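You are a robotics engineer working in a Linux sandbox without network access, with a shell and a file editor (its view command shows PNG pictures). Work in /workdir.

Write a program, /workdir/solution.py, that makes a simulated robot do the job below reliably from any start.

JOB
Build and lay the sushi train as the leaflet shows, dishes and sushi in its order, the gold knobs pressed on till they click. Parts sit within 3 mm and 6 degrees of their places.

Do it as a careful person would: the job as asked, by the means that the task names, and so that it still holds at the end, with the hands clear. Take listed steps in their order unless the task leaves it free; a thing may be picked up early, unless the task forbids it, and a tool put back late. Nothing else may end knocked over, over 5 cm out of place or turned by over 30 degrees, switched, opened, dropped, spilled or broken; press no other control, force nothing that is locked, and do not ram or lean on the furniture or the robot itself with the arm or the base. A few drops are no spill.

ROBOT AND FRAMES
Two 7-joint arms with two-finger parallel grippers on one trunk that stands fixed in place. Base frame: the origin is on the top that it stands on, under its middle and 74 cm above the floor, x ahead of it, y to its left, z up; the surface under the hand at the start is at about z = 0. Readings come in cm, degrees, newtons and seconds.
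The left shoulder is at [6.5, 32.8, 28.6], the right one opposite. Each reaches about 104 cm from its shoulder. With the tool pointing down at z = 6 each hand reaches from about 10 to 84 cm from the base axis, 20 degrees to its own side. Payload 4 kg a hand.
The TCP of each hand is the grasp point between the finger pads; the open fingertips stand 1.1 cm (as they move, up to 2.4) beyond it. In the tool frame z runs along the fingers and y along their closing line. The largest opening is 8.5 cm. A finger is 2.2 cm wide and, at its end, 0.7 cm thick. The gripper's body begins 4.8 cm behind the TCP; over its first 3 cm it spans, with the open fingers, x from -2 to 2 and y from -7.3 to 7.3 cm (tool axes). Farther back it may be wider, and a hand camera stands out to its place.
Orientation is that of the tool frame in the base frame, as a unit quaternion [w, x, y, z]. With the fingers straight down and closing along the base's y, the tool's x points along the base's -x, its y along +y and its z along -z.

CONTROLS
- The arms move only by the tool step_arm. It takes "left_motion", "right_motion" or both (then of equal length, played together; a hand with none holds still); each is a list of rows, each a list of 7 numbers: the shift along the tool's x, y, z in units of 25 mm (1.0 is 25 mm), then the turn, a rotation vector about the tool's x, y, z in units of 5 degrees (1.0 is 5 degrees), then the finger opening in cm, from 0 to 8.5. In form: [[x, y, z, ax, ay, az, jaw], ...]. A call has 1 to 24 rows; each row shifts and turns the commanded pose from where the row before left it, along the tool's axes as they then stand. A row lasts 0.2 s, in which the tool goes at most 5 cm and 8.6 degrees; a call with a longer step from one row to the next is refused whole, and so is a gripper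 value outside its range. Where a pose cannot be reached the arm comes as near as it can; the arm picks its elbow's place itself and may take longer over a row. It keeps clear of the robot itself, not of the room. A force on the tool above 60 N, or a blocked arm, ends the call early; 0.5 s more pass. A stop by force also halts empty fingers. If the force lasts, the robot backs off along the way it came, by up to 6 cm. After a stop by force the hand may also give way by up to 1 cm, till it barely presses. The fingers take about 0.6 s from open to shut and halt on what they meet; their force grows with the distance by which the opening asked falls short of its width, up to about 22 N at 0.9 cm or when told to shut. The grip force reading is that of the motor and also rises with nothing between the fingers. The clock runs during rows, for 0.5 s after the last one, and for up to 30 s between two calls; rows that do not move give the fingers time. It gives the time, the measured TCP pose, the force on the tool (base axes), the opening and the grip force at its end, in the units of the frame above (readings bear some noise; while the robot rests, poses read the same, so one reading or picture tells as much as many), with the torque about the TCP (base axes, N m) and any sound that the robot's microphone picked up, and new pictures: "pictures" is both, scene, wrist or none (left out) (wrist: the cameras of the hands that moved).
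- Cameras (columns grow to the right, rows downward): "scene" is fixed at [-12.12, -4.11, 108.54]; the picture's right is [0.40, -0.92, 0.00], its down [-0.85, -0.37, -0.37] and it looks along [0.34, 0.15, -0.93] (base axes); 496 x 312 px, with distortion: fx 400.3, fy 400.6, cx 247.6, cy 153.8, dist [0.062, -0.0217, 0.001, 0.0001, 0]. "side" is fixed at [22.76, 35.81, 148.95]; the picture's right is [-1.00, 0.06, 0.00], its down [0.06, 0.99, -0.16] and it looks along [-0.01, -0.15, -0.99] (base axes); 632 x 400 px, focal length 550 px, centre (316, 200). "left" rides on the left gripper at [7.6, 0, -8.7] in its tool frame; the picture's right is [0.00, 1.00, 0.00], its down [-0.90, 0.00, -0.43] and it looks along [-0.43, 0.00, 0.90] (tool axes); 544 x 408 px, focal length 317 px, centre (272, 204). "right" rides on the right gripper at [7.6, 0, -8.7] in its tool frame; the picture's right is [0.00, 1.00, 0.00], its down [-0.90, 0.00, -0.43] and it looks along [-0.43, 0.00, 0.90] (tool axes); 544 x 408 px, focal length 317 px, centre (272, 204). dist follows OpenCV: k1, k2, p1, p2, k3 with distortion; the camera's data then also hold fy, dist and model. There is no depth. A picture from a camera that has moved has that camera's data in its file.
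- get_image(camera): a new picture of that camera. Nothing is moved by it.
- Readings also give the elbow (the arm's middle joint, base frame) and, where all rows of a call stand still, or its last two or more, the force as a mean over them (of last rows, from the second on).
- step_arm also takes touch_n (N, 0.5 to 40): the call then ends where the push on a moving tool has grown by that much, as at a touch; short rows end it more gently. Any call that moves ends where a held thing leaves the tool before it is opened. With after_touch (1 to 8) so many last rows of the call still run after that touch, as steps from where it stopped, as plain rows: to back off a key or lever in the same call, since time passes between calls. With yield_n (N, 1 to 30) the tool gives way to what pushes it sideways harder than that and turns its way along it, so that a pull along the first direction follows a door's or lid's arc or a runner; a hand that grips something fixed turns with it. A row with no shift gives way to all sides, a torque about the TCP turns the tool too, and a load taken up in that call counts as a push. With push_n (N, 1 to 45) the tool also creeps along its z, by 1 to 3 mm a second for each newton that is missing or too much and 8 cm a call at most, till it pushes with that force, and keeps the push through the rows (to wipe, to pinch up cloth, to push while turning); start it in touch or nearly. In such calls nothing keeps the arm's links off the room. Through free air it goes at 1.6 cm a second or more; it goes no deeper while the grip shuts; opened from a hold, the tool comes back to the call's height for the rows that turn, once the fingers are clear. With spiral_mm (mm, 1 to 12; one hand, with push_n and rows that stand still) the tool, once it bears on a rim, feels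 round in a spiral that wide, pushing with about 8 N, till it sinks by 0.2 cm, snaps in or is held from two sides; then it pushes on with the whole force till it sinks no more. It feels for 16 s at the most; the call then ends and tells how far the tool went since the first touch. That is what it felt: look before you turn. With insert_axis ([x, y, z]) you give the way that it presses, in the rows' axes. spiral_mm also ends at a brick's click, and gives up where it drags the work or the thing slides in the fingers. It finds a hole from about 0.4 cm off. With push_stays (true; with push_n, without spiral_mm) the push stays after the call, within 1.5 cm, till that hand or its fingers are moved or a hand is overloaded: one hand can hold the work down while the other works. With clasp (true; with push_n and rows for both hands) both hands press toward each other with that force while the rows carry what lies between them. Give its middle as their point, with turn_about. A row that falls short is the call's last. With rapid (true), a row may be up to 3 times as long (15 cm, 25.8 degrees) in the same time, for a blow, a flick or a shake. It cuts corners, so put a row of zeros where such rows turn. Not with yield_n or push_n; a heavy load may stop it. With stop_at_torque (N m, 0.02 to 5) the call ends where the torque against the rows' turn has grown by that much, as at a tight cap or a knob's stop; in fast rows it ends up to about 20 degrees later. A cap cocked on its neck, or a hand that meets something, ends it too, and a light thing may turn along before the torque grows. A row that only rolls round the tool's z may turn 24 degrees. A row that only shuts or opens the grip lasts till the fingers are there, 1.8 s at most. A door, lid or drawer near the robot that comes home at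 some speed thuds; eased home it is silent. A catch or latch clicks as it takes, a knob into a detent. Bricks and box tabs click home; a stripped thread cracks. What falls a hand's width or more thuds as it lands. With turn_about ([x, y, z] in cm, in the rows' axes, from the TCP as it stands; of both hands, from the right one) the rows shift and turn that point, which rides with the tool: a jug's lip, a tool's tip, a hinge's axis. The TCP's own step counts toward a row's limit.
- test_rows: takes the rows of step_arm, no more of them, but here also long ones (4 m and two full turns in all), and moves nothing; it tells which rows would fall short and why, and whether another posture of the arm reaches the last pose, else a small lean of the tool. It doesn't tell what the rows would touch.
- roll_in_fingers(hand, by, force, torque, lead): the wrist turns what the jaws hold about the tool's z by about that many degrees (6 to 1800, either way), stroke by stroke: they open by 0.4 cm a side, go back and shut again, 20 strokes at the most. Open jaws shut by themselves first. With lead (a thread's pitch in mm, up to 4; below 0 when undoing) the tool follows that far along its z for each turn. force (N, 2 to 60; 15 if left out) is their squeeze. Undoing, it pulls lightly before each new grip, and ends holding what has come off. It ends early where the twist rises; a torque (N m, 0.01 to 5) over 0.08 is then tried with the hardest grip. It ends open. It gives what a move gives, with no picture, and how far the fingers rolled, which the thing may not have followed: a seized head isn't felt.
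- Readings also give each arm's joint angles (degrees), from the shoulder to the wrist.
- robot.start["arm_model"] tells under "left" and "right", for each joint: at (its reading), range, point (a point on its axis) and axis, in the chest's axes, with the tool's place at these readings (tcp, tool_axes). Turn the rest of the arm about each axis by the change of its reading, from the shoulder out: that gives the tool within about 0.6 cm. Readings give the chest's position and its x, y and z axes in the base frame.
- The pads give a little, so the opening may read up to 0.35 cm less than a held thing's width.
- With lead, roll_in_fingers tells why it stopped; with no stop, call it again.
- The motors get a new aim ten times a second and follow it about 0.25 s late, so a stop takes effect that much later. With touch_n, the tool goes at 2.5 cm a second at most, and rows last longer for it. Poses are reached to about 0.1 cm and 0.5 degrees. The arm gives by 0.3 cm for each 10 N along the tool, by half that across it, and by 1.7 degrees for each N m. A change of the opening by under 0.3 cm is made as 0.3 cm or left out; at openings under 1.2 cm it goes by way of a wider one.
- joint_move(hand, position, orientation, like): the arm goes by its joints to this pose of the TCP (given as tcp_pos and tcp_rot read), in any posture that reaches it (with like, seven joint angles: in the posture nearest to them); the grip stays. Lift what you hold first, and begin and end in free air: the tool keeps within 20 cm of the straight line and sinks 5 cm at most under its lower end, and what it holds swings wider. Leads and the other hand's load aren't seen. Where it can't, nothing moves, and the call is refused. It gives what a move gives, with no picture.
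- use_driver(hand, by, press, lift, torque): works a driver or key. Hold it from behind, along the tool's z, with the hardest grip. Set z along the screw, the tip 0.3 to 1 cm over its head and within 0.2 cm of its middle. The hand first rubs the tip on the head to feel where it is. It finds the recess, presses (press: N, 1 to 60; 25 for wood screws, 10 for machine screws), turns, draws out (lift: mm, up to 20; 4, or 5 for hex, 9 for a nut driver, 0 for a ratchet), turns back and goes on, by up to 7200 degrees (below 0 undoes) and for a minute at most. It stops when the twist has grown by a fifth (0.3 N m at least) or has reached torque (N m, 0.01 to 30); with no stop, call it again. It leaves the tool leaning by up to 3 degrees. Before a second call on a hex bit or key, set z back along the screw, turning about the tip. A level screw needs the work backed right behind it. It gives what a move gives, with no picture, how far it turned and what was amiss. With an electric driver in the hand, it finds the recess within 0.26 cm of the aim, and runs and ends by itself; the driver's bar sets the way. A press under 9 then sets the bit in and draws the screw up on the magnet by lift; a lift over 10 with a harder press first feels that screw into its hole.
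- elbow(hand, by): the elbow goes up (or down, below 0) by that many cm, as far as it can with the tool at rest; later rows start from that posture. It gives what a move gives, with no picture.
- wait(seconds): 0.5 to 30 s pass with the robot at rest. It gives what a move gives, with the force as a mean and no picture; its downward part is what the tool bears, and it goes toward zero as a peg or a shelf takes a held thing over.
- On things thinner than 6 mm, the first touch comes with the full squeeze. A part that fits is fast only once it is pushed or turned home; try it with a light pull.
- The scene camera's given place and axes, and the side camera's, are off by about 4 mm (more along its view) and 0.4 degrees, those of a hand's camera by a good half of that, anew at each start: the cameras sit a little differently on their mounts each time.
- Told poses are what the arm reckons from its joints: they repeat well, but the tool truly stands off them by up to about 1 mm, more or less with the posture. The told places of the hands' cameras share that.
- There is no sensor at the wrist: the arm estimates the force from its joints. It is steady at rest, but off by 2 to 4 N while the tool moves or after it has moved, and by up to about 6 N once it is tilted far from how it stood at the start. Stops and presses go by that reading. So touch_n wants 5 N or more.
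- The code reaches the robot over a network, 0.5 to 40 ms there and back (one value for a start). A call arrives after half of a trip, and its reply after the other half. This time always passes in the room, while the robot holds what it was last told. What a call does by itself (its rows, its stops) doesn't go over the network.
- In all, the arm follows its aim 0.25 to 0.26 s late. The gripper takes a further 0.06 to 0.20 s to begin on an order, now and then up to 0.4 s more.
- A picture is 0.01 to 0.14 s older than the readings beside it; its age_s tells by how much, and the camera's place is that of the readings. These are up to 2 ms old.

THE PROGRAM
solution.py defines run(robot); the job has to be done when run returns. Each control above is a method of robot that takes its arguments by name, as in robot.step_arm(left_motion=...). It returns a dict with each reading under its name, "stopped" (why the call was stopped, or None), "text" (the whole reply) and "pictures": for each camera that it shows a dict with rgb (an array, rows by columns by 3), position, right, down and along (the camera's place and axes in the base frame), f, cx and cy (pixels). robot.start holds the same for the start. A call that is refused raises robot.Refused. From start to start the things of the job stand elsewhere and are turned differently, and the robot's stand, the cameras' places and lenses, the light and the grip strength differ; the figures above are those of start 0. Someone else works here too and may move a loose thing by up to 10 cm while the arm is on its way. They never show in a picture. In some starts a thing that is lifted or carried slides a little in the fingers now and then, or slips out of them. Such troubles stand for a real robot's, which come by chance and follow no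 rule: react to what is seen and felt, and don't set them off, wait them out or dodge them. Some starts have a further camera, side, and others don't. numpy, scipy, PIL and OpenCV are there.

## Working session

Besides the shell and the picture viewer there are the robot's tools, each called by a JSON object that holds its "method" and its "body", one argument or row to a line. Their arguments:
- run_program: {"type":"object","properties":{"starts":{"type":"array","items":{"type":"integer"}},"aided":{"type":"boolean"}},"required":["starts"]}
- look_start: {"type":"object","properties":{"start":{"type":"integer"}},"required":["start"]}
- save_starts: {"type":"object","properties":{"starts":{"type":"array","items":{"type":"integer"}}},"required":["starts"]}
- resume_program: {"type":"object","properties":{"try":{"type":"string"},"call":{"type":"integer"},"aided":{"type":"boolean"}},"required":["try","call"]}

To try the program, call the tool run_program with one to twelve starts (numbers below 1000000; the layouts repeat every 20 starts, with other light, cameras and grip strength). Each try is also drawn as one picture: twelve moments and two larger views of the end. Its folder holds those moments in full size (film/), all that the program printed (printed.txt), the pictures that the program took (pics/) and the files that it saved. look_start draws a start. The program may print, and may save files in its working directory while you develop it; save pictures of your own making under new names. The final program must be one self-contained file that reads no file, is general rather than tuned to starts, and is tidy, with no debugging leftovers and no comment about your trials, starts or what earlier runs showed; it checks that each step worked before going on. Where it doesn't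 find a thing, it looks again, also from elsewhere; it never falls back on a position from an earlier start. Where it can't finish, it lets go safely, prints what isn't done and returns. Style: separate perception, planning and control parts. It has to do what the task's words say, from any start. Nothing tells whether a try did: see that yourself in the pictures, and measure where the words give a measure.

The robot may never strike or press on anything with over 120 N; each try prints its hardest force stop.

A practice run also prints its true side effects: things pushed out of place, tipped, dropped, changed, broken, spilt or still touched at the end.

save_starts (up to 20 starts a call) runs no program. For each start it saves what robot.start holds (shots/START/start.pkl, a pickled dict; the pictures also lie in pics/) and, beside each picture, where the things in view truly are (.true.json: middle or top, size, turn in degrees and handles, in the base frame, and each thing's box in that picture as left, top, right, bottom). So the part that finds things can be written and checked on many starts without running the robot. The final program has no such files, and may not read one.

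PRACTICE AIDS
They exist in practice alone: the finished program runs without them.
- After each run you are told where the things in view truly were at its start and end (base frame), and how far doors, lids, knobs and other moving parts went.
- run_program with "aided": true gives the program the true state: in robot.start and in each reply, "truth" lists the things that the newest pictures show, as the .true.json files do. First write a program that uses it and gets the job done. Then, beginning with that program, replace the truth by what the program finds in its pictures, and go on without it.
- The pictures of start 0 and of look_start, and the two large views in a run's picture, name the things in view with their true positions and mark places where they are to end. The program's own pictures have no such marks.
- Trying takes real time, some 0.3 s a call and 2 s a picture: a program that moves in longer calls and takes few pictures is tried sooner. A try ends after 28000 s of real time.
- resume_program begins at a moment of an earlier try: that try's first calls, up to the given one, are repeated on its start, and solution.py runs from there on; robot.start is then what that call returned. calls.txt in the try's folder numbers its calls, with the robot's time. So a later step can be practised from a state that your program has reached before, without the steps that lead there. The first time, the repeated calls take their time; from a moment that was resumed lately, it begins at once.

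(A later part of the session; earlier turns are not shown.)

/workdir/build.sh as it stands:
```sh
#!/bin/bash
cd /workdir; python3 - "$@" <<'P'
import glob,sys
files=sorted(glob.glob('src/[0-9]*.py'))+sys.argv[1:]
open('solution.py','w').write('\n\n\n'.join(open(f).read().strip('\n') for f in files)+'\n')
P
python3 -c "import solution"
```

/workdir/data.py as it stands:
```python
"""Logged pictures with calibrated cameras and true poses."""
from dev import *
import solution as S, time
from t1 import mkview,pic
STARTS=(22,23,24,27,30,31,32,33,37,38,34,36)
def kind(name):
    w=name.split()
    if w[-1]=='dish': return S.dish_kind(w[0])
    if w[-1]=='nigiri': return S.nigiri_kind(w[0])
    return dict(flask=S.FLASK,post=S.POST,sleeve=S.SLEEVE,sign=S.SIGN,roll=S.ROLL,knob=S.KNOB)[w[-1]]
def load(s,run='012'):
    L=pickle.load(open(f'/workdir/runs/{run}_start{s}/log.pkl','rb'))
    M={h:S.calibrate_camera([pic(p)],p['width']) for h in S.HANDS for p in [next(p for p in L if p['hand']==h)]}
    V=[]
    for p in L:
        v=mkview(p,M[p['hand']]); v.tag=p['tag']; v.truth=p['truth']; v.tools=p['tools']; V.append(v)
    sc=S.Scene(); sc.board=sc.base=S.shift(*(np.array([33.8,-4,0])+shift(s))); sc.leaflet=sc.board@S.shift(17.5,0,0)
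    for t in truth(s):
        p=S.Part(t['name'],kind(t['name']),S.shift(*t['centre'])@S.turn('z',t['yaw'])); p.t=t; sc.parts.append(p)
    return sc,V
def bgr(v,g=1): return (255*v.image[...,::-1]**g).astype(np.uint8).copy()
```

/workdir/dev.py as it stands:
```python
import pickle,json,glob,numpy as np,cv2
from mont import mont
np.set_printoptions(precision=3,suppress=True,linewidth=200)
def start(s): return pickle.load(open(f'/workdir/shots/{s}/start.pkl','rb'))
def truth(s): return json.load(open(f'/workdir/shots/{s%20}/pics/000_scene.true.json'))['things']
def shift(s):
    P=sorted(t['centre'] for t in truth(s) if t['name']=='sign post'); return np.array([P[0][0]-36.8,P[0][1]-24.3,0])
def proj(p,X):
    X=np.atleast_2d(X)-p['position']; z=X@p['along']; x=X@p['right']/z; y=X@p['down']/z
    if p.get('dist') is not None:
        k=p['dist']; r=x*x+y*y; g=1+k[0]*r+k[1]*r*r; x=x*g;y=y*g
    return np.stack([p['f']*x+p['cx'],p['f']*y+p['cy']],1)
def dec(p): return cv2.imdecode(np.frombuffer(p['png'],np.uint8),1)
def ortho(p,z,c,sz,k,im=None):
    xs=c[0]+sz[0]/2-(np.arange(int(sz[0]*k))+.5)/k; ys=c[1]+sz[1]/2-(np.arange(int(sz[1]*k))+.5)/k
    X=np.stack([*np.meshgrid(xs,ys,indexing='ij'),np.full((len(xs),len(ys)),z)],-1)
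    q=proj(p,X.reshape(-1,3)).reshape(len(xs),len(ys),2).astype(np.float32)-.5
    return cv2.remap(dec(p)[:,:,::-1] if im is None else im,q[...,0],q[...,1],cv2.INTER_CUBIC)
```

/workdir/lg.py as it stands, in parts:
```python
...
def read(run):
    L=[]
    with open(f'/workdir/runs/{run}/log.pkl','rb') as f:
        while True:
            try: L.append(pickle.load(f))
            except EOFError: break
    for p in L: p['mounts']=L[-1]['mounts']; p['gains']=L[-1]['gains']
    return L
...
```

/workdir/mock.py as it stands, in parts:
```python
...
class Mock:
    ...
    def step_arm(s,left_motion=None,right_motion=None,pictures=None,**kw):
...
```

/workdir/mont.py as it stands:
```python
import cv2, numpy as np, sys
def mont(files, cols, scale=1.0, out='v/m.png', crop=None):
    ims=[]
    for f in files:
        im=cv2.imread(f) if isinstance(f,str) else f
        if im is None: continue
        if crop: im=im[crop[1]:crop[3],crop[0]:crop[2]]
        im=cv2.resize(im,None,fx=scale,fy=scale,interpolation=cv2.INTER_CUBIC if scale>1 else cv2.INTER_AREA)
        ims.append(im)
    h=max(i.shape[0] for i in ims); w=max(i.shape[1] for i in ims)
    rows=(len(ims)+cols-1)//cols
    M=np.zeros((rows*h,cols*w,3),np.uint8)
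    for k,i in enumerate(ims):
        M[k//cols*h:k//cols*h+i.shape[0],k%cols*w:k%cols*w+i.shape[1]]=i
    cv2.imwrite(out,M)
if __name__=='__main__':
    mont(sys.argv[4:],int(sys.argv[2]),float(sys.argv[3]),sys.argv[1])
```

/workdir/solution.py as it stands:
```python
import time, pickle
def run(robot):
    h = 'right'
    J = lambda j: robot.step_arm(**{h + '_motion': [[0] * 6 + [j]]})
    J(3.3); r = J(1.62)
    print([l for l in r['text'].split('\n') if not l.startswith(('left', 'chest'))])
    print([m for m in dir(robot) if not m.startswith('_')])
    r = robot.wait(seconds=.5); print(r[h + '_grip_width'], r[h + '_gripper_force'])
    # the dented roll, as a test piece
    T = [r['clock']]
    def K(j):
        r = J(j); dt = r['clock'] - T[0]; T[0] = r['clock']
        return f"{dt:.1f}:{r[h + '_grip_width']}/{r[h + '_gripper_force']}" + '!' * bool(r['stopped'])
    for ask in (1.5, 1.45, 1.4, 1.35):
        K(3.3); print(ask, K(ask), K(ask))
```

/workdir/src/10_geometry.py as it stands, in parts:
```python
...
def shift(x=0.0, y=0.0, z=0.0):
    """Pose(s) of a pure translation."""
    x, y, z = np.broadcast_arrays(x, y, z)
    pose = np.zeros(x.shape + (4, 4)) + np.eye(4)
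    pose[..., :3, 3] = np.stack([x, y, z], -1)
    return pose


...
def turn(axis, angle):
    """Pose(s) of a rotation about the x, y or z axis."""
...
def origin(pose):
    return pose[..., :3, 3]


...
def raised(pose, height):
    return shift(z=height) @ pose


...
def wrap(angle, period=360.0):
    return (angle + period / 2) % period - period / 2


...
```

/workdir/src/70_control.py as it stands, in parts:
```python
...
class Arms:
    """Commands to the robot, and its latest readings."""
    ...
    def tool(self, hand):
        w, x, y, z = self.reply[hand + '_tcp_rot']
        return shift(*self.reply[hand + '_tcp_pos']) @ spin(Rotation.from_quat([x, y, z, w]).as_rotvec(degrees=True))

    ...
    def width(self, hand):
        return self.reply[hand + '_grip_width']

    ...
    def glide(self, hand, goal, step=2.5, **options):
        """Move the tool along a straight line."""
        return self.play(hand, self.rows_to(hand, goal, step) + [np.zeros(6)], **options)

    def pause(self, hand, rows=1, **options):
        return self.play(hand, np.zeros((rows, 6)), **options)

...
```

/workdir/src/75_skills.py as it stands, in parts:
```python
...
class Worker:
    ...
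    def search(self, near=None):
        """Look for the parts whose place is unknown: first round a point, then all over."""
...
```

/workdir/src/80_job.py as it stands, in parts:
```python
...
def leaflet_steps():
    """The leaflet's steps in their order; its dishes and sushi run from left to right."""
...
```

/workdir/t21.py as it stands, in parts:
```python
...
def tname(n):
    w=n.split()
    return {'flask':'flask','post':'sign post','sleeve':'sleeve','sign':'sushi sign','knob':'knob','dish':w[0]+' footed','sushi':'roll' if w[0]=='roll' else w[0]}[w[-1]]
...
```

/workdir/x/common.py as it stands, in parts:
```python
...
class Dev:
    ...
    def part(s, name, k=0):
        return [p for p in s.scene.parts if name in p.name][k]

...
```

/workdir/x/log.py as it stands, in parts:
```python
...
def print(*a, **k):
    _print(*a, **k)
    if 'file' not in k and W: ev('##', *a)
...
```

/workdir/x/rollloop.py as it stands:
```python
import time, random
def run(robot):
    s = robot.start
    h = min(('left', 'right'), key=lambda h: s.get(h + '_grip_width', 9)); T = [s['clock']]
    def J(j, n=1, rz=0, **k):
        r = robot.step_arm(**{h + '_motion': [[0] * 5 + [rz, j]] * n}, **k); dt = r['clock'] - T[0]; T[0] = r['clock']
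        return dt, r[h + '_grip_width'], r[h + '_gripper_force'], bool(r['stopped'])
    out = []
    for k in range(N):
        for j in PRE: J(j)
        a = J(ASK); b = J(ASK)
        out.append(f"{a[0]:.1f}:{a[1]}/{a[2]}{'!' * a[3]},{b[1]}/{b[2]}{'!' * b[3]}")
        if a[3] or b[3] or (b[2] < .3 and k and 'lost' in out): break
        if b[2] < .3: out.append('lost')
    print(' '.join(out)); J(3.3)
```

```bash
cd /workdir && cat > x/e9.py <<'E'
def run(robot):
    a = Arms(robot); h = 'right'; a.jaw[h] = 3.3; a.pause(h)
    T = a.tool(h); a.glide(h, raised(T, 4)); G = shift(41.65, -31.5, 5.0) @ turn('z', -30 - 90 + 180) @ DOWN
    a.glide(h, raised(G, 4)); a.glide(h, G, .5)
    t = [a.reply['clock']]
    def K(j):
        a.jaw[h] = j; s = a.pause(h); dt = a.reply['clock'] - t[0]; t[0] += dt
        return f"{dt:.1f}:{a.width(h)}/{a.reply[h + '_gripper_force']}" + '!' * bool(s)
    for ask in (2.0, 2.25, 2.2, 2.15, 2.1):
        print(ask, *[(K(3.8), K(ask))[1] + ',' + K(ask)[4:] for _ in range(7)])
    K(3.8)
E
./build.sh x/e9.py
```

```text
(no output)
```

{"method": "resume_program", "body": {
  "try": "015_start27",
  "call": 27,
  "aided": true
}}

```text
start 27: the program ran to its end; ended at 173 s after 110 calls; force stops 0; side effects: none; picture: runs/025_start27/film.png
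truly, at the start (base frame, cm): mini soy flask middle [17.7, -4.4, 1.8], turned -116.0 degrees; sign post middle [36.8, 30.5, 7.1], turned -90.0 degrees; red post sleeve middle [32.1, 25.5, 3.2], turned -74.0 degrees; sign post middle [36.8, 24.3, 7.1], turned -90.0 degrees; red post sleeve middle [30.5, 36.7, 1.5], turned -41.0 degrees; slip-on sushi sign middle [47.2, 27.6, 4.0], turned 49.0 degrees; red footed dish middle [49.5, -33.4, 1.7], turned -67.0 degrees; egg nigiri middle [29.5, -40.9, 2.5], turned 114.0 degrees; blue footed dish middle [22.7, 8.4, 2.4], turned -179.0 degrees; carrot nigiri middle [45.5, -1.3, 2.5], turned 168.0 degrees; white footed dish middle [44.9, -11.3, 2.4], turned -170.0 degrees; seaweed roll middle [42.7, -40.5, 2.5], turned -96.0 degrees; green footed dish middle [18.1, -42.9, 1.7], turned 32.0 degrees; beetroot nigiri middle [36.0, -25.8, 2.5], turned 31.0 degrees; black footed dish middle [21.5, -21.2, 2.4], turned -118.0 degrees; cucumber nigiri middle [41.6, -31.5, 2.5], turned -30.0 degrees
truly, at the end (base frame, cm): mini soy flask middle [17.7, -4.4, 1.8], turned -116.0 degrees; sign post middle [36.8, 30.5, 7.1], turned -90.0 degrees; red post sleeve middle [32.1, 25.5, 3.2], turned -74.0 degrees; sign post middle [36.8, 24.3, 7.1], turned -90.0 degrees; red post sleeve middle [30.5, 36.7, 1.5], turned -41.0 degrees; slip-on sushi sign middle [47.2, 27.6, 4.0], turned 49.0 degrees; red footed dish middle [49.6, -33.4, 1.7], turned -64.0 degrees; egg nigiri middle [29.5, -40.9, 2.5], turned 114.0 degrees; blue footed dish middle [22.7, 8.4, 2.4], turned -179.0 degrees; carrot nigiri middle [45.5, -1.3, 2.5], turned 168.0 degrees; white footed dish middle [44.9, -11.3, 2.4], turned -170.0 degrees; seaweed roll middle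 [42.7, -40.5, 2.5], turned -96.0 degrees; beetroot nigiri middle [36.0, -25.8, 2.5], turned 31.0 degrees; black footed dish middle [21.5, -21.2, 2.4], turned -118.0 degrees; cucumber nigiri middle [41.5, -31.4, 2.5], turned -30.0 degrees; gold post knob middle [44.9, 4.2, 2.8], turned 125.0 degrees
2.0 1.1:2.26/9.3,2.26/9.2 1.1:2.26/8.9,2.26/9.0 1.1:2.26/8.8,2.26/9.0 1.1:2.26/9.3,2.26/9.2 1.1:2.26/9.3,2.26/8.6 0.9:2.26/9.4,2.26/8.8 1.1:2.26/9.4,2.26/9.0
2.25 0.9:2.29/0.7,2.29/0.7 0.9:2.33/0.1,2.33/0.4 0.9:2.33/0.2,2.33/0.1 1.1:2.33/0.3,2.33/0.1 0.9:2.33/0.1,2.33/0.0 0.9:2.33/0.0,2.33/0.1 0.9:2.33/0.0,2.33/0.1
2.2 1.0:2.29/1.7,2.29/2.1 1.1:2.29/2.9,2.29/3.1 1.1:2.29/0.8,2.29/1.2 1.1:2.29/2.9,2.29/2.3 0.9:2.29/0.7,2.29/0.4 0.9:2.29/2.6,2.29/2.4 1.1:2.29/1.4,2.29/1.2
2.15 0.9:2.26/12.1,2.29/4.2! 0.9:2.29/3.2,2.29/3.1 1.1:2.29/3.2,2.29/3.4 0.9:2.29/3.4,2.29/3.2 0.9:2.29/4.0,2.29/3.1 1.0:2.29/3.4,2.29/3.0 0.9:2.29/2.8,2.29/3.1
2.1 1.6:2.29/5.5,2.29/6.4 1.1:2.29/4.4,2.29/4.5 1.1:2.29/5.9,2.29/6.2 0.9:2.29/4.7,2.29/4.2 1.6:2.29/4.1,2.29/4.1 0.9:2.26/12.3,2.29/4.0 0.9:2.26/12.1,2.29/4.0
```

```bash
cd /workdir
(cat x/rollloop.py; echo "N, PRE, ASK = 30, (3.3, 1.85), 1.68") > solution.py
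```

```text
(no output)
```

{"method": "resume_program", "body": {
  "try": "015_start27",
  "call": 27,
  "aided": true
}}

```text
start 27: the program ran to its end; ended at 75 s after 9 calls; force stops 0; side effects: none; picture: runs/026_start27/film.png
truly, at the start (base frame, cm): mini soy flask middle [17.7, -4.4, 1.8], turned -116.0 degrees; sign post middle [36.8, 30.5, 7.1], turned -90.0 degrees; red post sleeve middle [32.1, 25.5, 3.2], turned -74.0 degrees; sign post middle [36.8, 24.3, 7.1], turned -90.0 degrees; red post sleeve middle [30.5, 36.7, 1.5], turned -41.0 degrees; slip-on sushi sign middle [47.2, 27.6, 4.0], turned 49.0 degrees; red footed dish middle [49.5, -33.4, 1.7], turned -67.0 degrees; egg nigiri middle [29.5, -40.9, 2.5], turned 114.0 degrees; blue footed dish middle [22.7, 8.4, 2.4], turned -179.0 degrees; carrot nigiri middle [45.5, -1.3, 2.5], turned 168.0 degrees; white footed dish middle [44.9, -11.3, 2.4], turned -170.0 degrees; seaweed roll middle [42.7, -40.5, 2.5], turned -96.0 degrees; green footed dish middle [18.1, -42.9, 1.7], turned 32.0 degrees; beetroot nigiri middle [36.0, -25.8, 2.5], turned 31.0 degrees; black footed dish middle [21.5, -21.2, 2.4], turned -118.0 degrees; cucumber nigiri middle [41.6, -31.5, 2.5], turned -30.0 degrees
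truly, at the end (base frame, cm): mini soy flask middle [17.7, -4.4, 1.8], turned -116.0 degrees; sign post middle [36.8, 30.5, 7.1], turned -90.0 degrees; red post sleeve middle [32.1, 25.5, 3.2], turned -74.0 degrees; sign post middle [36.8, 24.3, 7.1], turned -90.0 degrees; red post sleeve middle [30.5, 36.7, 1.5], turned -41.0 degrees; slip-on sushi sign middle [47.2, 27.6, 4.0], turned 49.0 degrees; red footed dish middle [49.5, -33.4, 1.7], turned -67.0 degrees; egg nigiri middle [29.5, -40.9, 2.5], turned 114.0 degrees; blue footed dish middle [22.7, 8.4, 2.4], turned -179.0 degrees; carrot nigiri middle [45.5, -1.3, 2.5], turned 168.0 degrees; white footed dish middle [44.9, -11.3, 2.4], turned -170.0 degrees; seaweed roll middle [42.7, -40.5, 2.5], turned -96.0 degrees; black footed dish middle [21.5, -21.2, 2.4], turned -118.0 degrees; cucumber nigiri middle [41.6, -31.5, 2.5], turned -30.0 degrees; gold post knob middle [44.9, 4.2, 2.8], turned 125.0 degrees; gold post knob middle [47.7, 16.6, 2.8], turned 13.0 degrees
0.7:1.85/0.1,1.85/0.1 lost 0.7:1.85/0.0,1.85/0.2
```

```bash
cd /workdir && cat > x/rollloop.py <<'E'
def run(robot):
    s = robot.start
    h = min(('left', 'right'), key=lambda h: s.get(h + '_grip_width', 9)); T = [s['clock']]
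    def J(j, n=1, rz=0, **k):
        r = robot.step_arm(**{h + '_motion': [[0] * 5 + [rz, j]] * n}, **k); dt = r['clock'] - T[0]; T[0] = r['clock']
        return dt, r[h + '_grip_width'], r[h + '_gripper_force'], bool(r['stopped'])
    for p, d in PRE:
        out = []
        for k in range(N):
            J(2.5); r = J(p); a = J(r[1] - d); b = J(r[1] - d)
            out.append(f"{r[1]}{'*' * (r[2] > .3)}>{a[1]}/{a[2]},{b[2]}" + '!' * (a[3] or b[3]) + 'L' * (a[0] > 1.45))
        print(p, d, ' '.join(out))
    J(3.3)
E
(cat x/rollloop.py; echo "N, PRE = 8, ((1.95, .22), (1.9, .22), (1.9, .2), (1.85, .21), (1.8, .21))") > solution.py
```

```text
(no output)
```

{"method": "resume_program", "body": {
  "try": "015_start27",
  "call": 27,
  "aided": true
}}

```text
start 27: the program ran to its end; ended at 212 s after 161 calls; force stops 0; side effects: none; picture: runs/027_start27/film.png
truly, at the start (base frame, cm): mini soy flask middle [17.7, -4.4, 1.8], turned -116.0 degrees; sign post middle [36.8, 30.5, 7.1], turned -90.0 degrees; red post sleeve middle [32.1, 25.5, 3.2], turned -74.0 degrees; sign post middle [36.8, 24.3, 7.1], turned -90.0 degrees; red post sleeve middle [30.5, 36.7, 1.5], turned -41.0 degrees; slip-on sushi sign middle [47.2, 27.6, 4.0], turned 49.0 degrees; red footed dish middle [49.5, -33.4, 1.7], turned -67.0 degrees; egg nigiri middle [29.5, -40.9, 2.5], turned 114.0 degrees; blue footed dish middle [22.7, 8.4, 2.4], turned -179.0 degrees; carrot nigiri middle [45.5, -1.3, 2.5], turned 168.0 degrees; white footed dish middle [44.9, -11.3, 2.4], turned -170.0 degrees; seaweed roll middle [42.7, -40.5, 2.5], turned -96.0 degrees; green footed dish middle [18.1, -42.9, 1.7], turned 32.0 degrees; beetroot nigiri middle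 [36.0, -25.8, 2.5], turned 31.0 degrees; black footed dish middle [21.5, -21.2, 2.4], turned -118.0 degrees; cucumber nigiri middle [41.6, -31.5, 2.5], turned -30.0 degrees
truly, at the end (base frame, cm): mini soy flask middle [17.7, -4.4, 1.8], turned -116.0 degrees; sign post middle [36.8, 30.5, 7.1], turned -90.0 degrees; red post sleeve middle [32.1, 25.5, 3.2], turned -74.0 degrees; sign post middle [36.8, 24.3, 7.1], turned -90.0 degrees; red post sleeve middle [30.5, 36.7, 1.5], turned -41.0 degrees; slip-on sushi sign middle [47.2, 27.6, 4.0], turned 49.0 degrees; red footed dish middle [49.6, -33.4, 1.7], turned -63.0 degrees; egg nigiri middle [29.5, -40.9, 2.5], turned 114.0 degrees; blue footed dish middle [22.7, 8.4, 2.4], turned -179.0 degrees; carrot nigiri middle [45.5, -1.3, 2.5], turned 168.0 degrees; white footed dish middle [44.9, -11.3, 2.4], turned -170.0 degrees; seaweed roll middle [42.8, -40.5, 2.5], turned -94.0 degrees; black footed dish middle [21.5, -21.2, 2.4], turned -118.0 degrees; cucumber nigiri middle [41.6, -31.5, 2.5], turned -30.0 degrees; gold post knob middle [44.9, 4.2, 2.8], turned 125.0 degrees; gold post knob middle [47.7, 16.6, 2.8], turned 13.0 degrees
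1.95 0.22 1.96>1.66/1.1,0.5 2.0>1.7/0.8,0.1 1.92>1.63/1.6,0.9 1.96>1.66/1.3,1.2 1.96>1.7/0.1,0.5 1.92>1.63/1.5,1.4 1.92>1.66/0.8,1.3 1.96>1.7/1.1,0.2
1.9 0.22 1.89>1.63/1.0,1.3 1.92>1.66/0.8,0.9 1.89>1.63/1.5,1.6 1.92>1.63/0.8,0.9 1.96>1.66/1.0,1.0 1.89>1.63/1.4,1.4 1.92>1.63/0.9,1.3 1.96>1.66/0.8,0.7
1.9 0.2 1.89>1.63/0.8,1.1 1.92>1.66/1.5,1.5 1.96>1.66/1.0,1.8 1.89>1.63/1.3,1.2 1.92>1.66/1.3,0.9 1.89>1.89/0.0,0.1 1.89>1.89/0.0,0.1 1.89>1.89/0.0,0.0
1.85 0.21 1.89>1.89/0.1,0.1 1.89>1.89/0.0,0.0 1.89>1.89/0.0,0.0 1.89>1.89/0.0,0.0 1.89>1.89/0.0,0.1 1.89>1.89/0.1,0.1 1.89>1.89/0.0,0.0 1.89>1.89/0.0,0.1
1.8 0.21 1.78>1.55/2.4,2.8 1.85>1.59/1.0,1.2 1.81>1.55/2.2,2.5 1.78>1.55/2.8,3.2 1.85>1.59/1.8,2.0 1.81>1.55/1.4,2.2 1.78*>1.55/2.8,2.8 1.85>1.59/1.5,1.8
```

```bash
cd /workdir && cat > x/rollloop.py <<'E'
def run(robot):
    s = robot.start
    h = min(('left', 'right'), key=lambda h: s.get(h + '_grip_width', 9)); T = [s['clock']]
    def J(j, n=1, rz=0, **k):
        r = robot.step_arm(**{h + '_motion': [[0] * 5 + [rz, j]] * n}, **k); dt = r['clock'] - T[0]; T[0] = r['clock']
        return dt, r[h + '_grip_width'], r[h + '_gripper_force'], bool(r['stopped'])
    for p, d, n, steps in PRE:
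        out = []
        for k in range(n):
            J(3.3); r = J(p, 2); a = r
            for _ in range(steps): ask = a[1] - d; a = J(ask, 2)
            b = J(ask)
            out.append(f"{r[1]}{'*' * (r[2] > .3)}>{a[1]}/{a[2]},{b[2]}" + '!' * (a[3] or b[3]) + 'L' * (a[0] > 1.65))
            if b[2] < .4 and b[1] < 1.6: print(*out); return
        print(p, d, ' '.join(out))
    J(3.3)
E
(cat x/rollloop.py; echo "PRE = ((1.85, .25, 24, 1), (2.0, .25, 12, 2))") > solution.py
```

```text
(no output)
```

{"method": "resume_program", "body": {
  "try": "015_start27",
  "call": 27,
  "aided": true
}}

```text
start 27: the program ran to its end; ended at 162 s after 101 calls; force stops 0; side effects: train seaweed broken; picture: runs/028_start27/film.png
truly, at the start (base frame, cm): mini soy flask middle [17.7, -4.4, 1.8], turned -116.0 degrees; sign post middle [36.8, 30.5, 7.1], turned -90.0 degrees; red post sleeve middle [32.1, 25.5, 3.2], turned -74.0 degrees; sign post middle [36.8, 24.3, 7.1], turned -90.0 degrees; red post sleeve middle [30.5, 36.7, 1.5], turned -41.0 degrees; slip-on sushi sign middle [47.2, 27.6, 4.0], turned 49.0 degrees; red footed dish middle [49.5, -33.4, 1.7], turned -67.0 degrees; egg nigiri middle [29.5, -40.9, 2.5], turned 114.0 degrees; blue footed dish middle [22.7, 8.4, 2.4], turned -179.0 degrees; carrot nigiri middle [45.5, -1.3, 2.5], turned 168.0 degrees; white footed dish middle [44.9, -11.3, 2.4], turned -170.0 degrees; seaweed roll middle [42.7, -40.5, 2.5], turned -96.0 degrees; green footed dish middle [18.1, -42.9, 1.7], turned 32.0 degrees; beetroot nigiri middle [36.0, -25.8, 2.5], turned 31.0 degrees; black footed dish middle [21.5, -21.2, 2.4], turned -118.0 degrees; cucumber nigiri middle [41.6, -31.5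, 2.5], turned -30.0 degrees
truly, at the end (base frame, cm): mini soy flask middle [17.7, -4.4, 1.8], turned -116.0 degrees; sign post middle [36.8, 30.5, 7.1], turned -90.0 degrees; red post sleeve middle [32.1, 25.5, 3.2], turned -74.0 degrees; sign post middle [36.8, 24.3, 7.1], turned -90.0 degrees; red post sleeve middle [30.5, 36.7, 1.5], turned -41.0 degrees; slip-on sushi sign middle [47.2, 27.6, 4.0], turned 49.0 degrees; red footed dish middle [49.6, -33.4, 1.7], turned -64.0 degrees; egg nigiri middle [29.5, -40.9, 2.5], turned 114.0 degrees; blue footed dish middle [22.7, 8.4, 2.4], turned -179.0 degrees; carrot nigiri middle [45.5, -1.3, 2.5], turned 168.0 degrees; white footed dish middle [44.9, -11.3, 2.4], turned -170.0 degrees; seaweed roll middle [42.8, -40.5, 2.5], turned -94.0 degrees; black footed dish middle [21.5, -21.2, 2.4], turned -118.0 degrees; cucumber nigiri middle [41.6, -31.5, 2.5], turned -30.0 degrees; gold post knob middle [44.9, 4.2, 2.8], turned 125.0 degrees; gold post knob middle [47.7, 16.6, 2.8], turned 13.0 degrees
1.85 0.25 1.85>1.59/2.0,1.3 1.81>1.55/3.1,2.0 1.85>1.59/2.6,1.7 1.89>1.63/1.4,1.2 1.85>1.59/2.1,2.1 1.89>1.63/1.3,1.9 1.85>1.59/1.6,1.6 1.89>1.63/1.3,1.5 1.85>1.59/2.0,2.0 1.89>1.63/1.0,1.7 1.85>1.59/1.6,2.4 1.89>1.63/1.1,1.9 1.85>1.59/1.6,1.7 1.89>1.63/1.3,0.8 1.85>1.59/2.3,1.7 1.89>1.63/1.6,1.2 1.85>1.59/2.2,1.7 1.89>1.63/1.9,1.3 1.85>1.59/1.7,2.1 1.89>1.63/1.4,1.2 1.85>1.59/1.6,1.8 1.89>1.63/1.6,0.5 1.85>1.59/1.9,2.2 1.89>1.63/1.6,1.6
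2.04>1.78/0.1,0.1!L
```

```bash
cd /workdir
grep -n -B6 -A6 "block" runs/014_start37/events.txt | cut -c1-260; grep -h "refused" runs/014*/events.txt | cut -c1-330; cat fake.py
```

```text
104- 846.4    hold [-0.27  0.33] 0.1 q -0.03 0.03 a2456 #107
105- 850.6    lower 0.03 F [-0.1, 0.1, 1.4]  
106- 854.6    placed [-0.08  0.14] 0.3 q0.65 a1235 #108 True cpu59
107- 866.0 inspect roll sushi [ 16.94 -27.77   0.87] 90 #110
108- 866.0 pick roll sushi right [ 16.94 -27.77   0.87] tilt 90 lean 30 open 1.6 #111
109- 892.7    got 1.47 5.2
110: 900.5    ! joint_move stopped (right hand): the arm was blocked (upper arm on something outside); the commanded pose is now the measured one None
111: 900.5 ## roll sushi: the right arm was stopped: stopped (right hand): the arm was blocked (upper arm on something outside); the commanded pose is now the measured one
112: 902.2    ! joint_move stopped (right hand): the arm was blocked; the commanded pose is now the measured one None
113: 902.2 ## roll sushi: the right arm was stopped: stopped (right hand): the arm was blocked; the commanded pose is now the measured one
114- 911.5    hold [-0.09  0.33] -13.7 q 0.27 0.45 a1713 #114
115- 917.2    lower 0.11 F [0.8, 1.2, 1.7] stop 
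116- 920.2 pick roll sushi right [ 10.99 -27.     2.45] tilt 0 lean 0 open 1.6 #115
117- 934.8    got 1.56 2.9
118- 943.6    hold [-0.57 -0.19] 9.8 q -0.36 -0.10 a1867 #118
119- 947.7    lower -0.01 F [-1.1, 1.3, -0.3]  
 290.1 ## right sleeve: joint_move was refused: it found no way there; nothing moved
  83.6 ## soy flask: joint_move was refused: it found no way there; nothing moved
  83.6 ## soy flask: joint_move was refused: it found no way there; nothing moved
  83.6 ## soy flask: joint_move was refused: it found no way there; nothing moved
  83.6 ## soy flask: joint_move was refused: it found no way there; nothing moved
  83.6 ## soy flask: joint_move was refused: it found no way there; nothing moved
"""Plan the whole job on true poses with a kinematic mock and fake eyes."""
from data import *
from mock import Mock
import sys,os,io,contextlib
from multiprocessing import Pool
KN=pickle.load(open('/workdir/knobs.pkl','rb'))
def world(n):
    T=truth(n); B=np.array([33.8,-4,0])+shift(n); f=f'/workdir/runs/012_start{n%20+20}/gt.pkl'; out=[]
    G=pickle.load(open(f,'rb')) if os.path.exists(f) else None
    for k,t in enumerate(T):
        K=kind(t['name']); c=np.array(t['centre']); P=S.shift(*c)@S.turn('z',t['yaw'])
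        if t['tilt']>3:
            if G: P=G[k]
            else:
                r=c-B; hd=(0 if r[0]>0 else 180) if abs(r[0])-15>abs(r[1])-39 else (90 if r[1]>0 else -90); P=S.shift(*c)@S.turn('z',hd)@S.turn('y',t['tilt'])
        out.append((t['name'],K,S.levelled(K,P)))
    kn=KN.get(n%20+20) or []
    for k in range(2): out.append(('knob',S.KNOB,S.shift(*kn[k]) if len(kn)==2 else None))
    return B,out
def assign(parts,W):
    W=list(W); R={}
    for p in parts:
        k=next(k for k,(nm,K,P) in enumerate(W) if K.name==p.kind.name and (K.name not in('dish','nigiri') or nm.split()[0]==p.name.split()[0])); R[p]=W.pop(k)[2]
    return R
def one(n,verbose=False):
    B,W=world(n); m=Mock(n); log=[]
    class V: camera=np.eye(4)
    class Eyes(S.Eyes):
        def overview(s): s.scene.board=s.scene.base=S.shift(*B); s.scene.leaflet=S.shift(*B)@S.shift(18,0,0); return True
        def learn_site(s,shots):
            for p,P in assign(s.scene.parts,W).items(): p.pose=P
            for p in s.scene.parts:
                if p.pose is None: p.pose=S.shift(*w.planner.free_spots(p,B+[0,25,0])[0][0])@S.shift(z=1.1)
        def note(s,shot,held=()):
            v=V(); v.view=V(); v.view.camera=shot.tool@S.CAMERA_MOUNT; return v
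        def inspect(s,p,sights): pass
        def track(s,p,pose,sights): return pose
        def fit_base(s,sight): pass
        def hold(s,g,shot): return g.hold,None,None
    class Wk(S.Worker):
        def pick(s,g,*a):
            log.append(f"{g.part.name[:9]}:{g.hand[0]}{180-S.tilt_of(g.hover.tool):.0f}" + ('n' if g.opening-g.width<1 else '')); super().pick(g,*a)
        def release(s,pose,*a):
            log[-1]+=f">{180-S.tilt_of(s.arms.tool(s.grasp.hand)):.0f}"+(f"@{(S.origin(pose)-B)[:2].round(0)}" if pose[2,3]<5.9 else ''); super().release(pose,*a)
        def check_place(s,step,hand): step.part.done=True
        def press_home(s,*a): pass
        def __init__(s,r,sc):
            nonlocal w; super().__init__(r,sc); s.eyes=Eyes(s.arms,sc); s.arms.holds=lambda h,w:True; w=s
    class J:
        def __init__(s,*a): pass
        def polished(s,p): return S.Match(p,1,1,1)
    w=None; o=(S.Worker,S.Judge); S.Worker,S.Judge=Wk,J; t=time.time(); buf=io.StringIO()
    try:
        with contextlib.redirect_stdout(buf): S.run(m)
    finally: S.Worker,S.Judge=o
    odd=[l for l in log if verbose or not l.endswith(('l0>0','r0>0'))]
    return f"{n} cpu{time.time()-t:.0f} clock{m.r['clock']:.0f} "+' '.join(odd)+'\n   '+buf.getvalue()[-400:].replace('the sushi train is built and laid\n','').replace('\n',' | ')
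if __name__=='__main__':
    cv2.setNumThreads(0)
    with Pool(2) as P:
        for r in P.imap(one,[int(a) for a in sys.argv[1:]] or range(20)): print(r.rstrip(),flush=True)
```

```bash
cd /workdir && for s in 20 21 22 26 27 31 37 38; do echo "-- $s"; awk '/pick .* knob/{f=1} /pick red dish|inspect red dish/{f=0} f' runs/014_start$s/events.txt | grep -E "got|lower|!|##" | sed 's/^ *[0-9.]* *//; s/; the commanded.*one//' | tr '\n' '|' | cut -c1-640; echo; done
```

```text
-- 20
got 2.0 27.5|lower 0.07 F [-0.6, -0.7, 1.5]  |lower 0.47 F [-1.4, -1.0, 11.6]  |! step_arm None snap|lower 0.82 F [0.6, -1.3, 17.8]  snap|got 1.87 25.4|lower 0.03 F [1.3, -1.7, 0.4]  |lower 0.42 F [-0.2, 0.7, 7.9]  |! step_arm None snap|lower 0.84 F [-0.4, -1.4, 15.2]  snap|

-- 21
got 1.92 25.5|lower 0.04 F [0.0, 0.1, 1.8]  |lower 0.42 F [0.4, 0.9, 9.3]  |! step_arm None snap|lower 0.85 F [-0.4, -0.1, 15.6]  snap|got 1.89 24.4|lower 0.04 F [0.9, 0.8, 1.6]  |lower 0.46 F [0.5, 0.7, 7.0]  |! step_arm None snap|lower 0.86 F [-0.1, -0.2, 14.8]  snap|

-- 22
got 1.99 36.0|lower 0.0 F [0.8, 1.6, 1.1]  |lower 0.38 F [1.5, 1.7, 7.6]  |! step_arm None snap|lower 0.84 F [3.3, 0.9, 17.8]  snap|got 1.99 34.6|lower -0.01 F [0.8, 1.4, -1.5]  |lower 0.4 F [0.8, 2.0, 5.5]  |! step_arm None snap|lower 0.83 F [1.3, 2.5, 14.3]  snap|

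-- 26
got 1.92 18.1|lower 0.04 F [-0.9, 1.2, -0.4]  |lower 0.42 F [-0.4, 0.3, 4.6]  |! step_arm None snap|lower 0.82 F [-0.2, 0.5, 13.4]  snap|got 2.01 19.8|lower 0.02 F [-2.2, -0.9, 0.0]  |lower 0.44 F [-2.6, -0.3, 6.5]  |lower 0.92 F [-0.9, -0.7, 12.7]  |## a knob was pressed home, but no click was heard|

-- 27
got 1.96 27.0|lower 0.03 F [-0.4, -1.1, 3.4]  |lower 0.44 F [-1.2, 0.3, 12.0]  |lower 0.88 F [-0.5, 1.5, 15.8]  |## a knob was pressed home, but no click was heard|got 1.89 26.3|lower -0.01 F [-0.1, 1.8, 1.6]  |lower 0.39 F [-0.6, 1.0, 7.4]  |lower 0.92 F [1.8, -0.2, 14.8]  |## a knob was pressed home, but no click was heard|

-- 31
got 1.96 17.8|lower 0.06 F [-0.4, 0.2, 0.3]  |lower 0.36 F [-0.9, 0.5, 6.5]  |! step_arm None snap|lower 0.82 F [-1.1, -1.4, 12.0]  snap|got 2.0 19.0|lower 0.1 F [-1.4, -0.6, 3.5]  |lower 0.52 F [-0.8, 0.2, 9.7]  |! step_arm None snap|lower 0.82 F [0.0, -1.0, 13.9]  snap|

-- 37
got 1.89 33.7|lower 0.07 F [-1.8, 0.8, 1.1]  |lower 0.47 F [-1.1, 0.0, 12.7]  |! step_arm None snap|lower 0.85 F [-1.3, 0.1, 15.2]  snap|got 2.01 39.4|lower 0.13 F [-1.3, 0.7, 2.8]  |lower 0.41 F [-0.8, 0.7, 9.9]  |lower 0.87 F [-0.9, 0.1, 15.7]  |## a knob was pressed home, but no click was heard|

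-- 38
## left knob: the left knob is not where it was seen|got 1.88 34.2|lower 0.02 F [-0.3, -0.3, -0.8]  |lower 0.38 F [-0.2, 0.3, 6.6]  |lower 0.9 F [1.9, -0.6, 10.9]  |## a knob was pressed home, but no click was heard|got 1.93 34.6|lower 0.01 F [1.6, -2.1, 1.6]  |lower 0.41 F [0.5, -1.7, 9.9]  |! step_arm None snap|lower 0.84 F [-0.9, -4.3, 16.6]  snap|
```

```bash
cd /workdir && cat > t23.py <<'E'
"""placed-lines per part, over runs"""
import sys,glob,re,collections
D=collections.defaultdict(list)
for d in sorted(glob.glob(f'runs/{sys.argv[1]}*')):
    cur=None; low=None
    for l in open(d+'/events.txt'):
        m=re.search(r'pick (\w+ ?\w*?) (left|right) ',l)
        if m: cur=m[1]
        m=re.search(r'lower (\S+)',l)
        if m: low=float(m[1])
        m=re.search(r'placed \[\s*(\S+)\s+(\S+)\s*\] (\S+) q(\S+) a(\S+)',l)
        if m: D[cur].append((float(m[1]),float(m[2]),float(m[3]),float(m[4]),low))
import numpy as np
np.set_printoptions(precision=2,suppress=True,linewidth=200)
for k,v in D.items():
    v=np.array(v); print(f'{k:15}',len(v),'dxy',v[:,:2].mean(0),v[:,:2].std(0),'max',np.hypot(*v[:,:2].T).max().round(2),'tw',np.abs(v[:,2]).max(),'q',np.percentile(v[:,3],[0,50,100]),'low',np.percentile(v[:,4],[0,50,100]))
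E
python3 t23.py 014; cat t21.py | head -40; ls runs/014_start22; python3 -c "
import json;print(json.load(open('shots/0/pics/000_scene.true.json')))" | cut -c1-900
```

```text
soy flask       9 dxy [0.   0.01] [0.05 0.04] max 0.1 tw 0.0 q [-0.18 -0.05  0.06] low [0.26 0.28 0.31]
left post       9 dxy [-0.03  0.06] [0.05 0.14] max 0.41 tw 0.0 q [-0.28 -0.13 -0.07] low [0.26 0.3  0.4 ]
right post      9 dxy [-0.04 -0.06] [0.18 0.16] max 0.43 tw 0.0 q [-0.36 -0.2  -0.14] low [0.25 0.29 0.33]
left sleeve     9 dxy [ 0.03 -0.05] [0.04 0.06] max 0.14 tw 0.0 q [0.39 0.69 0.78] low [0.18 0.38 0.48]
right sleeve    9 dxy [0.07 0.  ] [0.07 0.02] max 0.18 tw 0.0 q [0.5  0.67 0.8 ] low [0.19 0.37 0.44]
sign            8 dxy [ 0.04 -0.03] [0.03 0.09] max 0.16 tw 0.6 q [-0.07  0.04  0.1 ] low [0.28 0.3  0.32]
left knob       8 dxy [-0.02 -0.05] [0.06 0.06] max 0.17 tw 0.0 q [0.44 0.51 0.57] low [0.82 0.84 0.9 ]
right knob      8 dxy [ 0.04 -0.02] [0.06 0.04] max 0.13 tw 0.0 q [0.43 0.52 0.6 ] low [0.82 0.85 0.92]
red dish        8 dxy [-0.02 -0.01] [0.02 0.05] max 0.09 tw 0.0 q [0.83 0.91 0.93] low [0.27 0.28 0.4 ]
blue dish       8 dxy [ 0.04 -0.04] [0.07 0.05] max 0.17 tw 0.0 q [0.82 0.89 0.9 ] low [0.24 0.41 0.65]
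white dish      8 dxy [-0.14  0.02] [0.09 0.03] max 0.35 tw 0.0 q [-0.01  0.04  0.06] low [0.26 0.28 0.3 ]
green dish      8 dxy [ 0.05 -0.01] [0.07 0.02] max 0.16 tw 0.0 q [0.77 0.89 0.9 ] low [0.24 0.34 0.57]
black dish      8 dxy [ 0.05 -0.01] [0.05 0.05] max 0.17 tw 0.0 q [0.47 0.54 0.71] low [0.24 0.29 0.57]
egg sushi       8 dxy [-0.   -0.13] [0.08 0.18] max 0.44 tw 3.9 q [0.   0.73 0.76] low [-0.01  0.01  0.07]
carrot sushi    8 dxy [-0.02  0.05] [0.06 0.08] max 0.19 tw 1.7 q [0.64 0.68 0.7 ] low [-0.04  0.02  0.06]
roll sushi      6 dxy [-0.03 -0.02] [0.43 0.37] max 0.85 tw 0.0 q [-0.18 -0.14 -0.11] low [-0.02  0.    0.06]
beetroot sushi  6 dxy [-0.05  0.01] [0.07 0.04] max 0.14 tw 2.8 q [0.57 0.66 0.67] low [-0.02 -0.01  0.04]
cucumber sushi  6 dxy [ 0.02 -0.02] [0.07 0.06] max 0.14 tw 4.9 q [0.   0.36 0.84] low [-0.05  0.    0.02]
from lg import *
import glob
def tname(n):
    w=n.split()
    return {'flask':'flask','post':'sign post','sleeve':'sleeve','sign':'sushi sign','knob':'knob','dish':w[0]+' footed','sushi':'roll' if w[0]=='roll' else w[0]}[w[-1]]
def true_of(p,n,near):
    T=[t for t in p['truth'] or [] if tname(n) in t['name']]
    t=min(T,key=lambda t:np.linalg.norm(t['centre']-near),default=None)
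    return t if t is not None and np.linalg.norm(t['centre']-near)<5 else None
if __name__=='__main__':
  for run in sys.argv[1:]:
    L=read(run); first=None; n=0; D=[]
    for k,p in enumerate(L):
        if not p['held'] or p['held'][1]!=p['hand']: first=None; continue
        pose=p['tool']@p['held'][2]; t=true_of(p,p['held'][0],S.origin(pose))
        if t is None: continue
        d=(t['centre']-S.origin(pose))@p['tool'][:3,:3]; tl=S.tilt_of(pose); dt=t['tilt']-(min(tl,180-tl) if 'sleeve' in p['held'][0] else tl); n+=1; D.append(d)
        if first is None: first=(d,dt)
        if np.abs(d-first[0]).max()>.2 or abs(abs(dt)-abs(first[1]))>3 or np.abs(d).max()>.3: print(run,k,p['tag'][0],p['held'][0],'d',d.round(2),'first',first[0].round(2),'tilt %.0f (%.0f first) of %.0f'%(dt,first[1],tl))
    print(run,n,np.mean(D,0).round(2),np.std(D,0).round(2))
calls.txt
events.txt
film
film.png
log.pkl
pics
printed.txt
solution.py
{'time_s': 0.0, 'things': [{'name': 'mini soy flask', 'centre': [22.0, 12.5, 3.5], 'size': [2.0, 2.0, 3.6], 'yaw': 50.0, 'tilt': 0, 'foot_top_z': [1.7, 5.4], 'box': [239, 166, 246, 176]}, {'name': 'sign post', 'centre': [36.8, 40.5, 7.1], 'size': [1.0, 1.0, 10.8], 'yaw': -90.0, 'tilt': 0, 'foot_top_z': [1.7, 12.5], 'box': [170, 76, 179, 96]}, {'name': 'red post sleeve', 'centre': [40.2, 43.0, 3.2], 'size': [1.8, 1.7, 3.0], 'yaw': 179.0, 'tilt': 0, 'foot_top_z': [1.7, 4.7], 'box': [173, 77, 178, 88]}, {'name': 'sign post', 'centre': [36.8, 34.3, 7.1], 'size': [1.0, 1.0, 10.8], 'yaw': -90.0, 'tilt': 0, 'foot_top_z': [1.7, 12.5], 'box': [190, 84, 198, 103]}, {'name': 'red post sleeve', 'centre': [33.7, 44.8, 3.2], 'size': [1.8, 1.7, 3.0], 'yaw': 67.0, 'tilt': 0, 'foot_top_z': [1.7, 4.7], 'box': [156, 92, 164, 103]}, {'name': 'slip-on sushi sign', 'centre':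 [46.1, 43.0, 4.0], 'size': [17.2, 
```

```bash
cd /workdir && cat > t24.py <<'E'
"""final true errors per run, from the truths seen in the log after each part was placed"""
from lg import *
from t21 import tname
import glob,re
def finals(run):
    L=read(run); n=int(run.split('start')[1]); B=np.array([33.8,-4,0])+shift(n); steps=S.leaflet_steps(); out={}
    for s in steps:
        goal=B+S.origin(s.place)
        for p in L[::-1]:
            T=[t for t in p['truth'] or [] if tname(s.part.name) in t['name'] and np.linalg.norm(t['centre']-goal)<1.5]
            if T: out[s.part.name]=np.r_[T[0]['centre']-goal,S.wrap(T[0]['yaw']-90,180) if s.part.kind.period else 0,T[0]['tilt']]; break
    return out,L[-1]['base'][:3,3]-B
if __name__=='__main__':
  import collections; D=collections.defaultdict(list)
  for d in sorted(glob.glob(f'runs/{sys.argv[1]}*')):
    o,b=finals(d[5:])
    for k,v in o.items(): D[k].append(v)
    if len(sys.argv)>2: print(d[5:],b[:2].round(2),*[f"{k[:3]}{v[:2].round(2)}" for k,v in o.items() if 'sushi' in k])
  for k,v in D.items():
    v=np.array(v); print(f'{k:15}',len(v),v.mean(0).round(2),v.std(0).round(2),'max',np.linalg.norm(v[:,:3],axis=1).max().round(2),np.abs(v[:,3:]).max(0))
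E
export OMP_NUM_THREADS=1 OPENBLAS_NUM_THREADS=1; ./build.sh; python3 t24.py 014 v; grep -n "def shift" -A8 dev.py
```

```text
014_start20 [ 0.07 -0.02] egg[ 0.2 -0.2] car[0.  0.1] rol[0.  0.1] bee[-0.1  0.1] cuc[-0.2 -0.2]
014_start21 [-0.05 -0.12] egg[0.1 0.1] car[ 0.2 -0.1] rol[0.1 0. ] bee[0.1 0. ] cuc[-0.1 -0.2]
014_start22 [-0.   -0.11] egg[-0.1 -0.3] car[0.  0.1] rol[-0.1  0.1] bee[-0.1 -0.1] cuc[-0.1 -0.1]
014_start24 [-0.07 -0.09]
014_start26 [ 0.14 -0.07] egg[0.1 0.1] car[0.  0.1] rol[0.  0.1] bee[-0.1  0.1] cuc[0. 0.]
014_start27 [0.05 0.17] egg[0.1 0.1] car[-0.1  0.2]
014_start29 [-0.    0.02]
014_start31 [ 0.13 -0.04] egg[0.1 0.1] car[0.  0.2] rol[-0.1  0.1] bee[-0.2  0.1] cuc[-0.1 -0.1]
014_start32 [0.07 0.07]
014_start37 [ 0.17 -0.08] egg[ 0.  -0.2] car[0.1 0.2] rol[0. 0.] bee[0. 0.] cuc[-0.1  0. ]
014_start38 [-0.06  0.06] egg[0.  0.1] car[-0.1  0.2]
014_start39 [ 0.03 -0.07]
soy flask       9 [-0.07 -0.02  0.    0.    0.  ] [0.05 0.06 0.   0.   0.  ] max 0.14 [0. 0.]
left post       9 [-0.01  0.   -0.    0.    0.  ] [0.03 0.   0.   0.   0.  ] max 0.1 [0. 0.]
right post      9 [-0.01 -0.01 -0.    0.    0.22] [0.03 0.03 0.   0.   0.63] max 0.14 [0. 2.]
left sleeve     9 [ 0.   -0.02  0.    0.    0.  ] [0.05 0.04 0.   0.   0.  ] max 0.1 [0. 0.]
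right sleeve    9 [-0.01 -0.01  0.    0.    0.  ] [0.03 0.03 0.   0.   0.  ] max 0.1 [0. 0.]
sign            8 [-0.01 -0.01  0.    0.    0.  ] [0.03 0.06 0.   0.   0.  ] max 0.1 [0. 0.]
left knob       2 [ 0.  0. -0.  0.  0.] [0. 0. 0. 0. 0.] max 0.0 [0. 0.]
right knob      2 [0.   0.   0.05 0.   0.  ] [0.   0.   0.05 0.   0.  ] max 0.1 [0. 0.]
red dish        8 [0.03 0.06 0.03 0.   0.  ] [0.04 0.05 0.   0.   0.  ] max 0.1 [0. 0.]
blue dish       8 [0.   0.04 0.03 0.   0.  ] [0.09 0.05 0.   0.   0.  ] max 0.2 [0. 0.]
white dish      8 [-0.04  0.09  0.03  0.    0.  ] [0.07 0.03 0.   0.   0.  ] max 0.14 [0. 0.]
green dish      8 [-0.04  0.08  0.03  0.    0.  ] [0.05 0.04 0.   0.   0.  ] max 0.14 [0. 0.]
black dish      8 [-0.05 -0.1   0.04  0.    1.12] [0.07 0.05 0.03 0.   2.98] max 0.31 [0. 9.]
egg sushi       8 [ 0.06 -0.02  0.   -0.5   0.  ] [0.09 0.16 0.   0.5  0.  ] max 0.32 [1. 0.]
carrot sushi    8 [ 0.01  0.13  0.   -0.5   0.  ] [0.09 0.1  0.   0.5  0.  ] max 0.22 [1. 0.]
roll sushi      6 [-0.02  0.07  0.05  0.    0.  ] [0.07 0.05 0.   0.   0.  ] max 0.15 [0. 0.]
beetroot sushi  6 [-0.07  0.03  0.   -0.17  0.  ] [0.09 0.07 0.   0.69 0.  ] max 0.22 [1. 0.]
cucumber sushi  6 [-0.1  -0.1   0.   -0.67  0.  ] [0.06 0.08 0.   0.47 0.  ] max 0.28 [1. 0.]
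6:def shift(s):
7-    P=sorted(t['centre'] for t in truth(s) if t['name']=='sign post'); return np.array([P[0][0]-36.8,P[0][1]-24.3,0])
8-def proj(p,X):
9-    X=np.atleast_2d(X)-p['position']; z=X@p['along']; x=X@p['right']/z; y=X@p['down']/z
10-    if p.get('dist') is not None:
11-        k=p['dist']; r=x*x+y*y; g=1+k[0]*r+k[1]*r*r; x=x*g;y=y*g
12-    return np.stack([p['f']*x+p['cx'],p['f']*y+p['cy']],1)
13-def dec(p): return cv2.imdecode(np.frombuffer(p['png'],np.uint8),1)
14-def ortho(p,z,c,sz,k,im=None):
```

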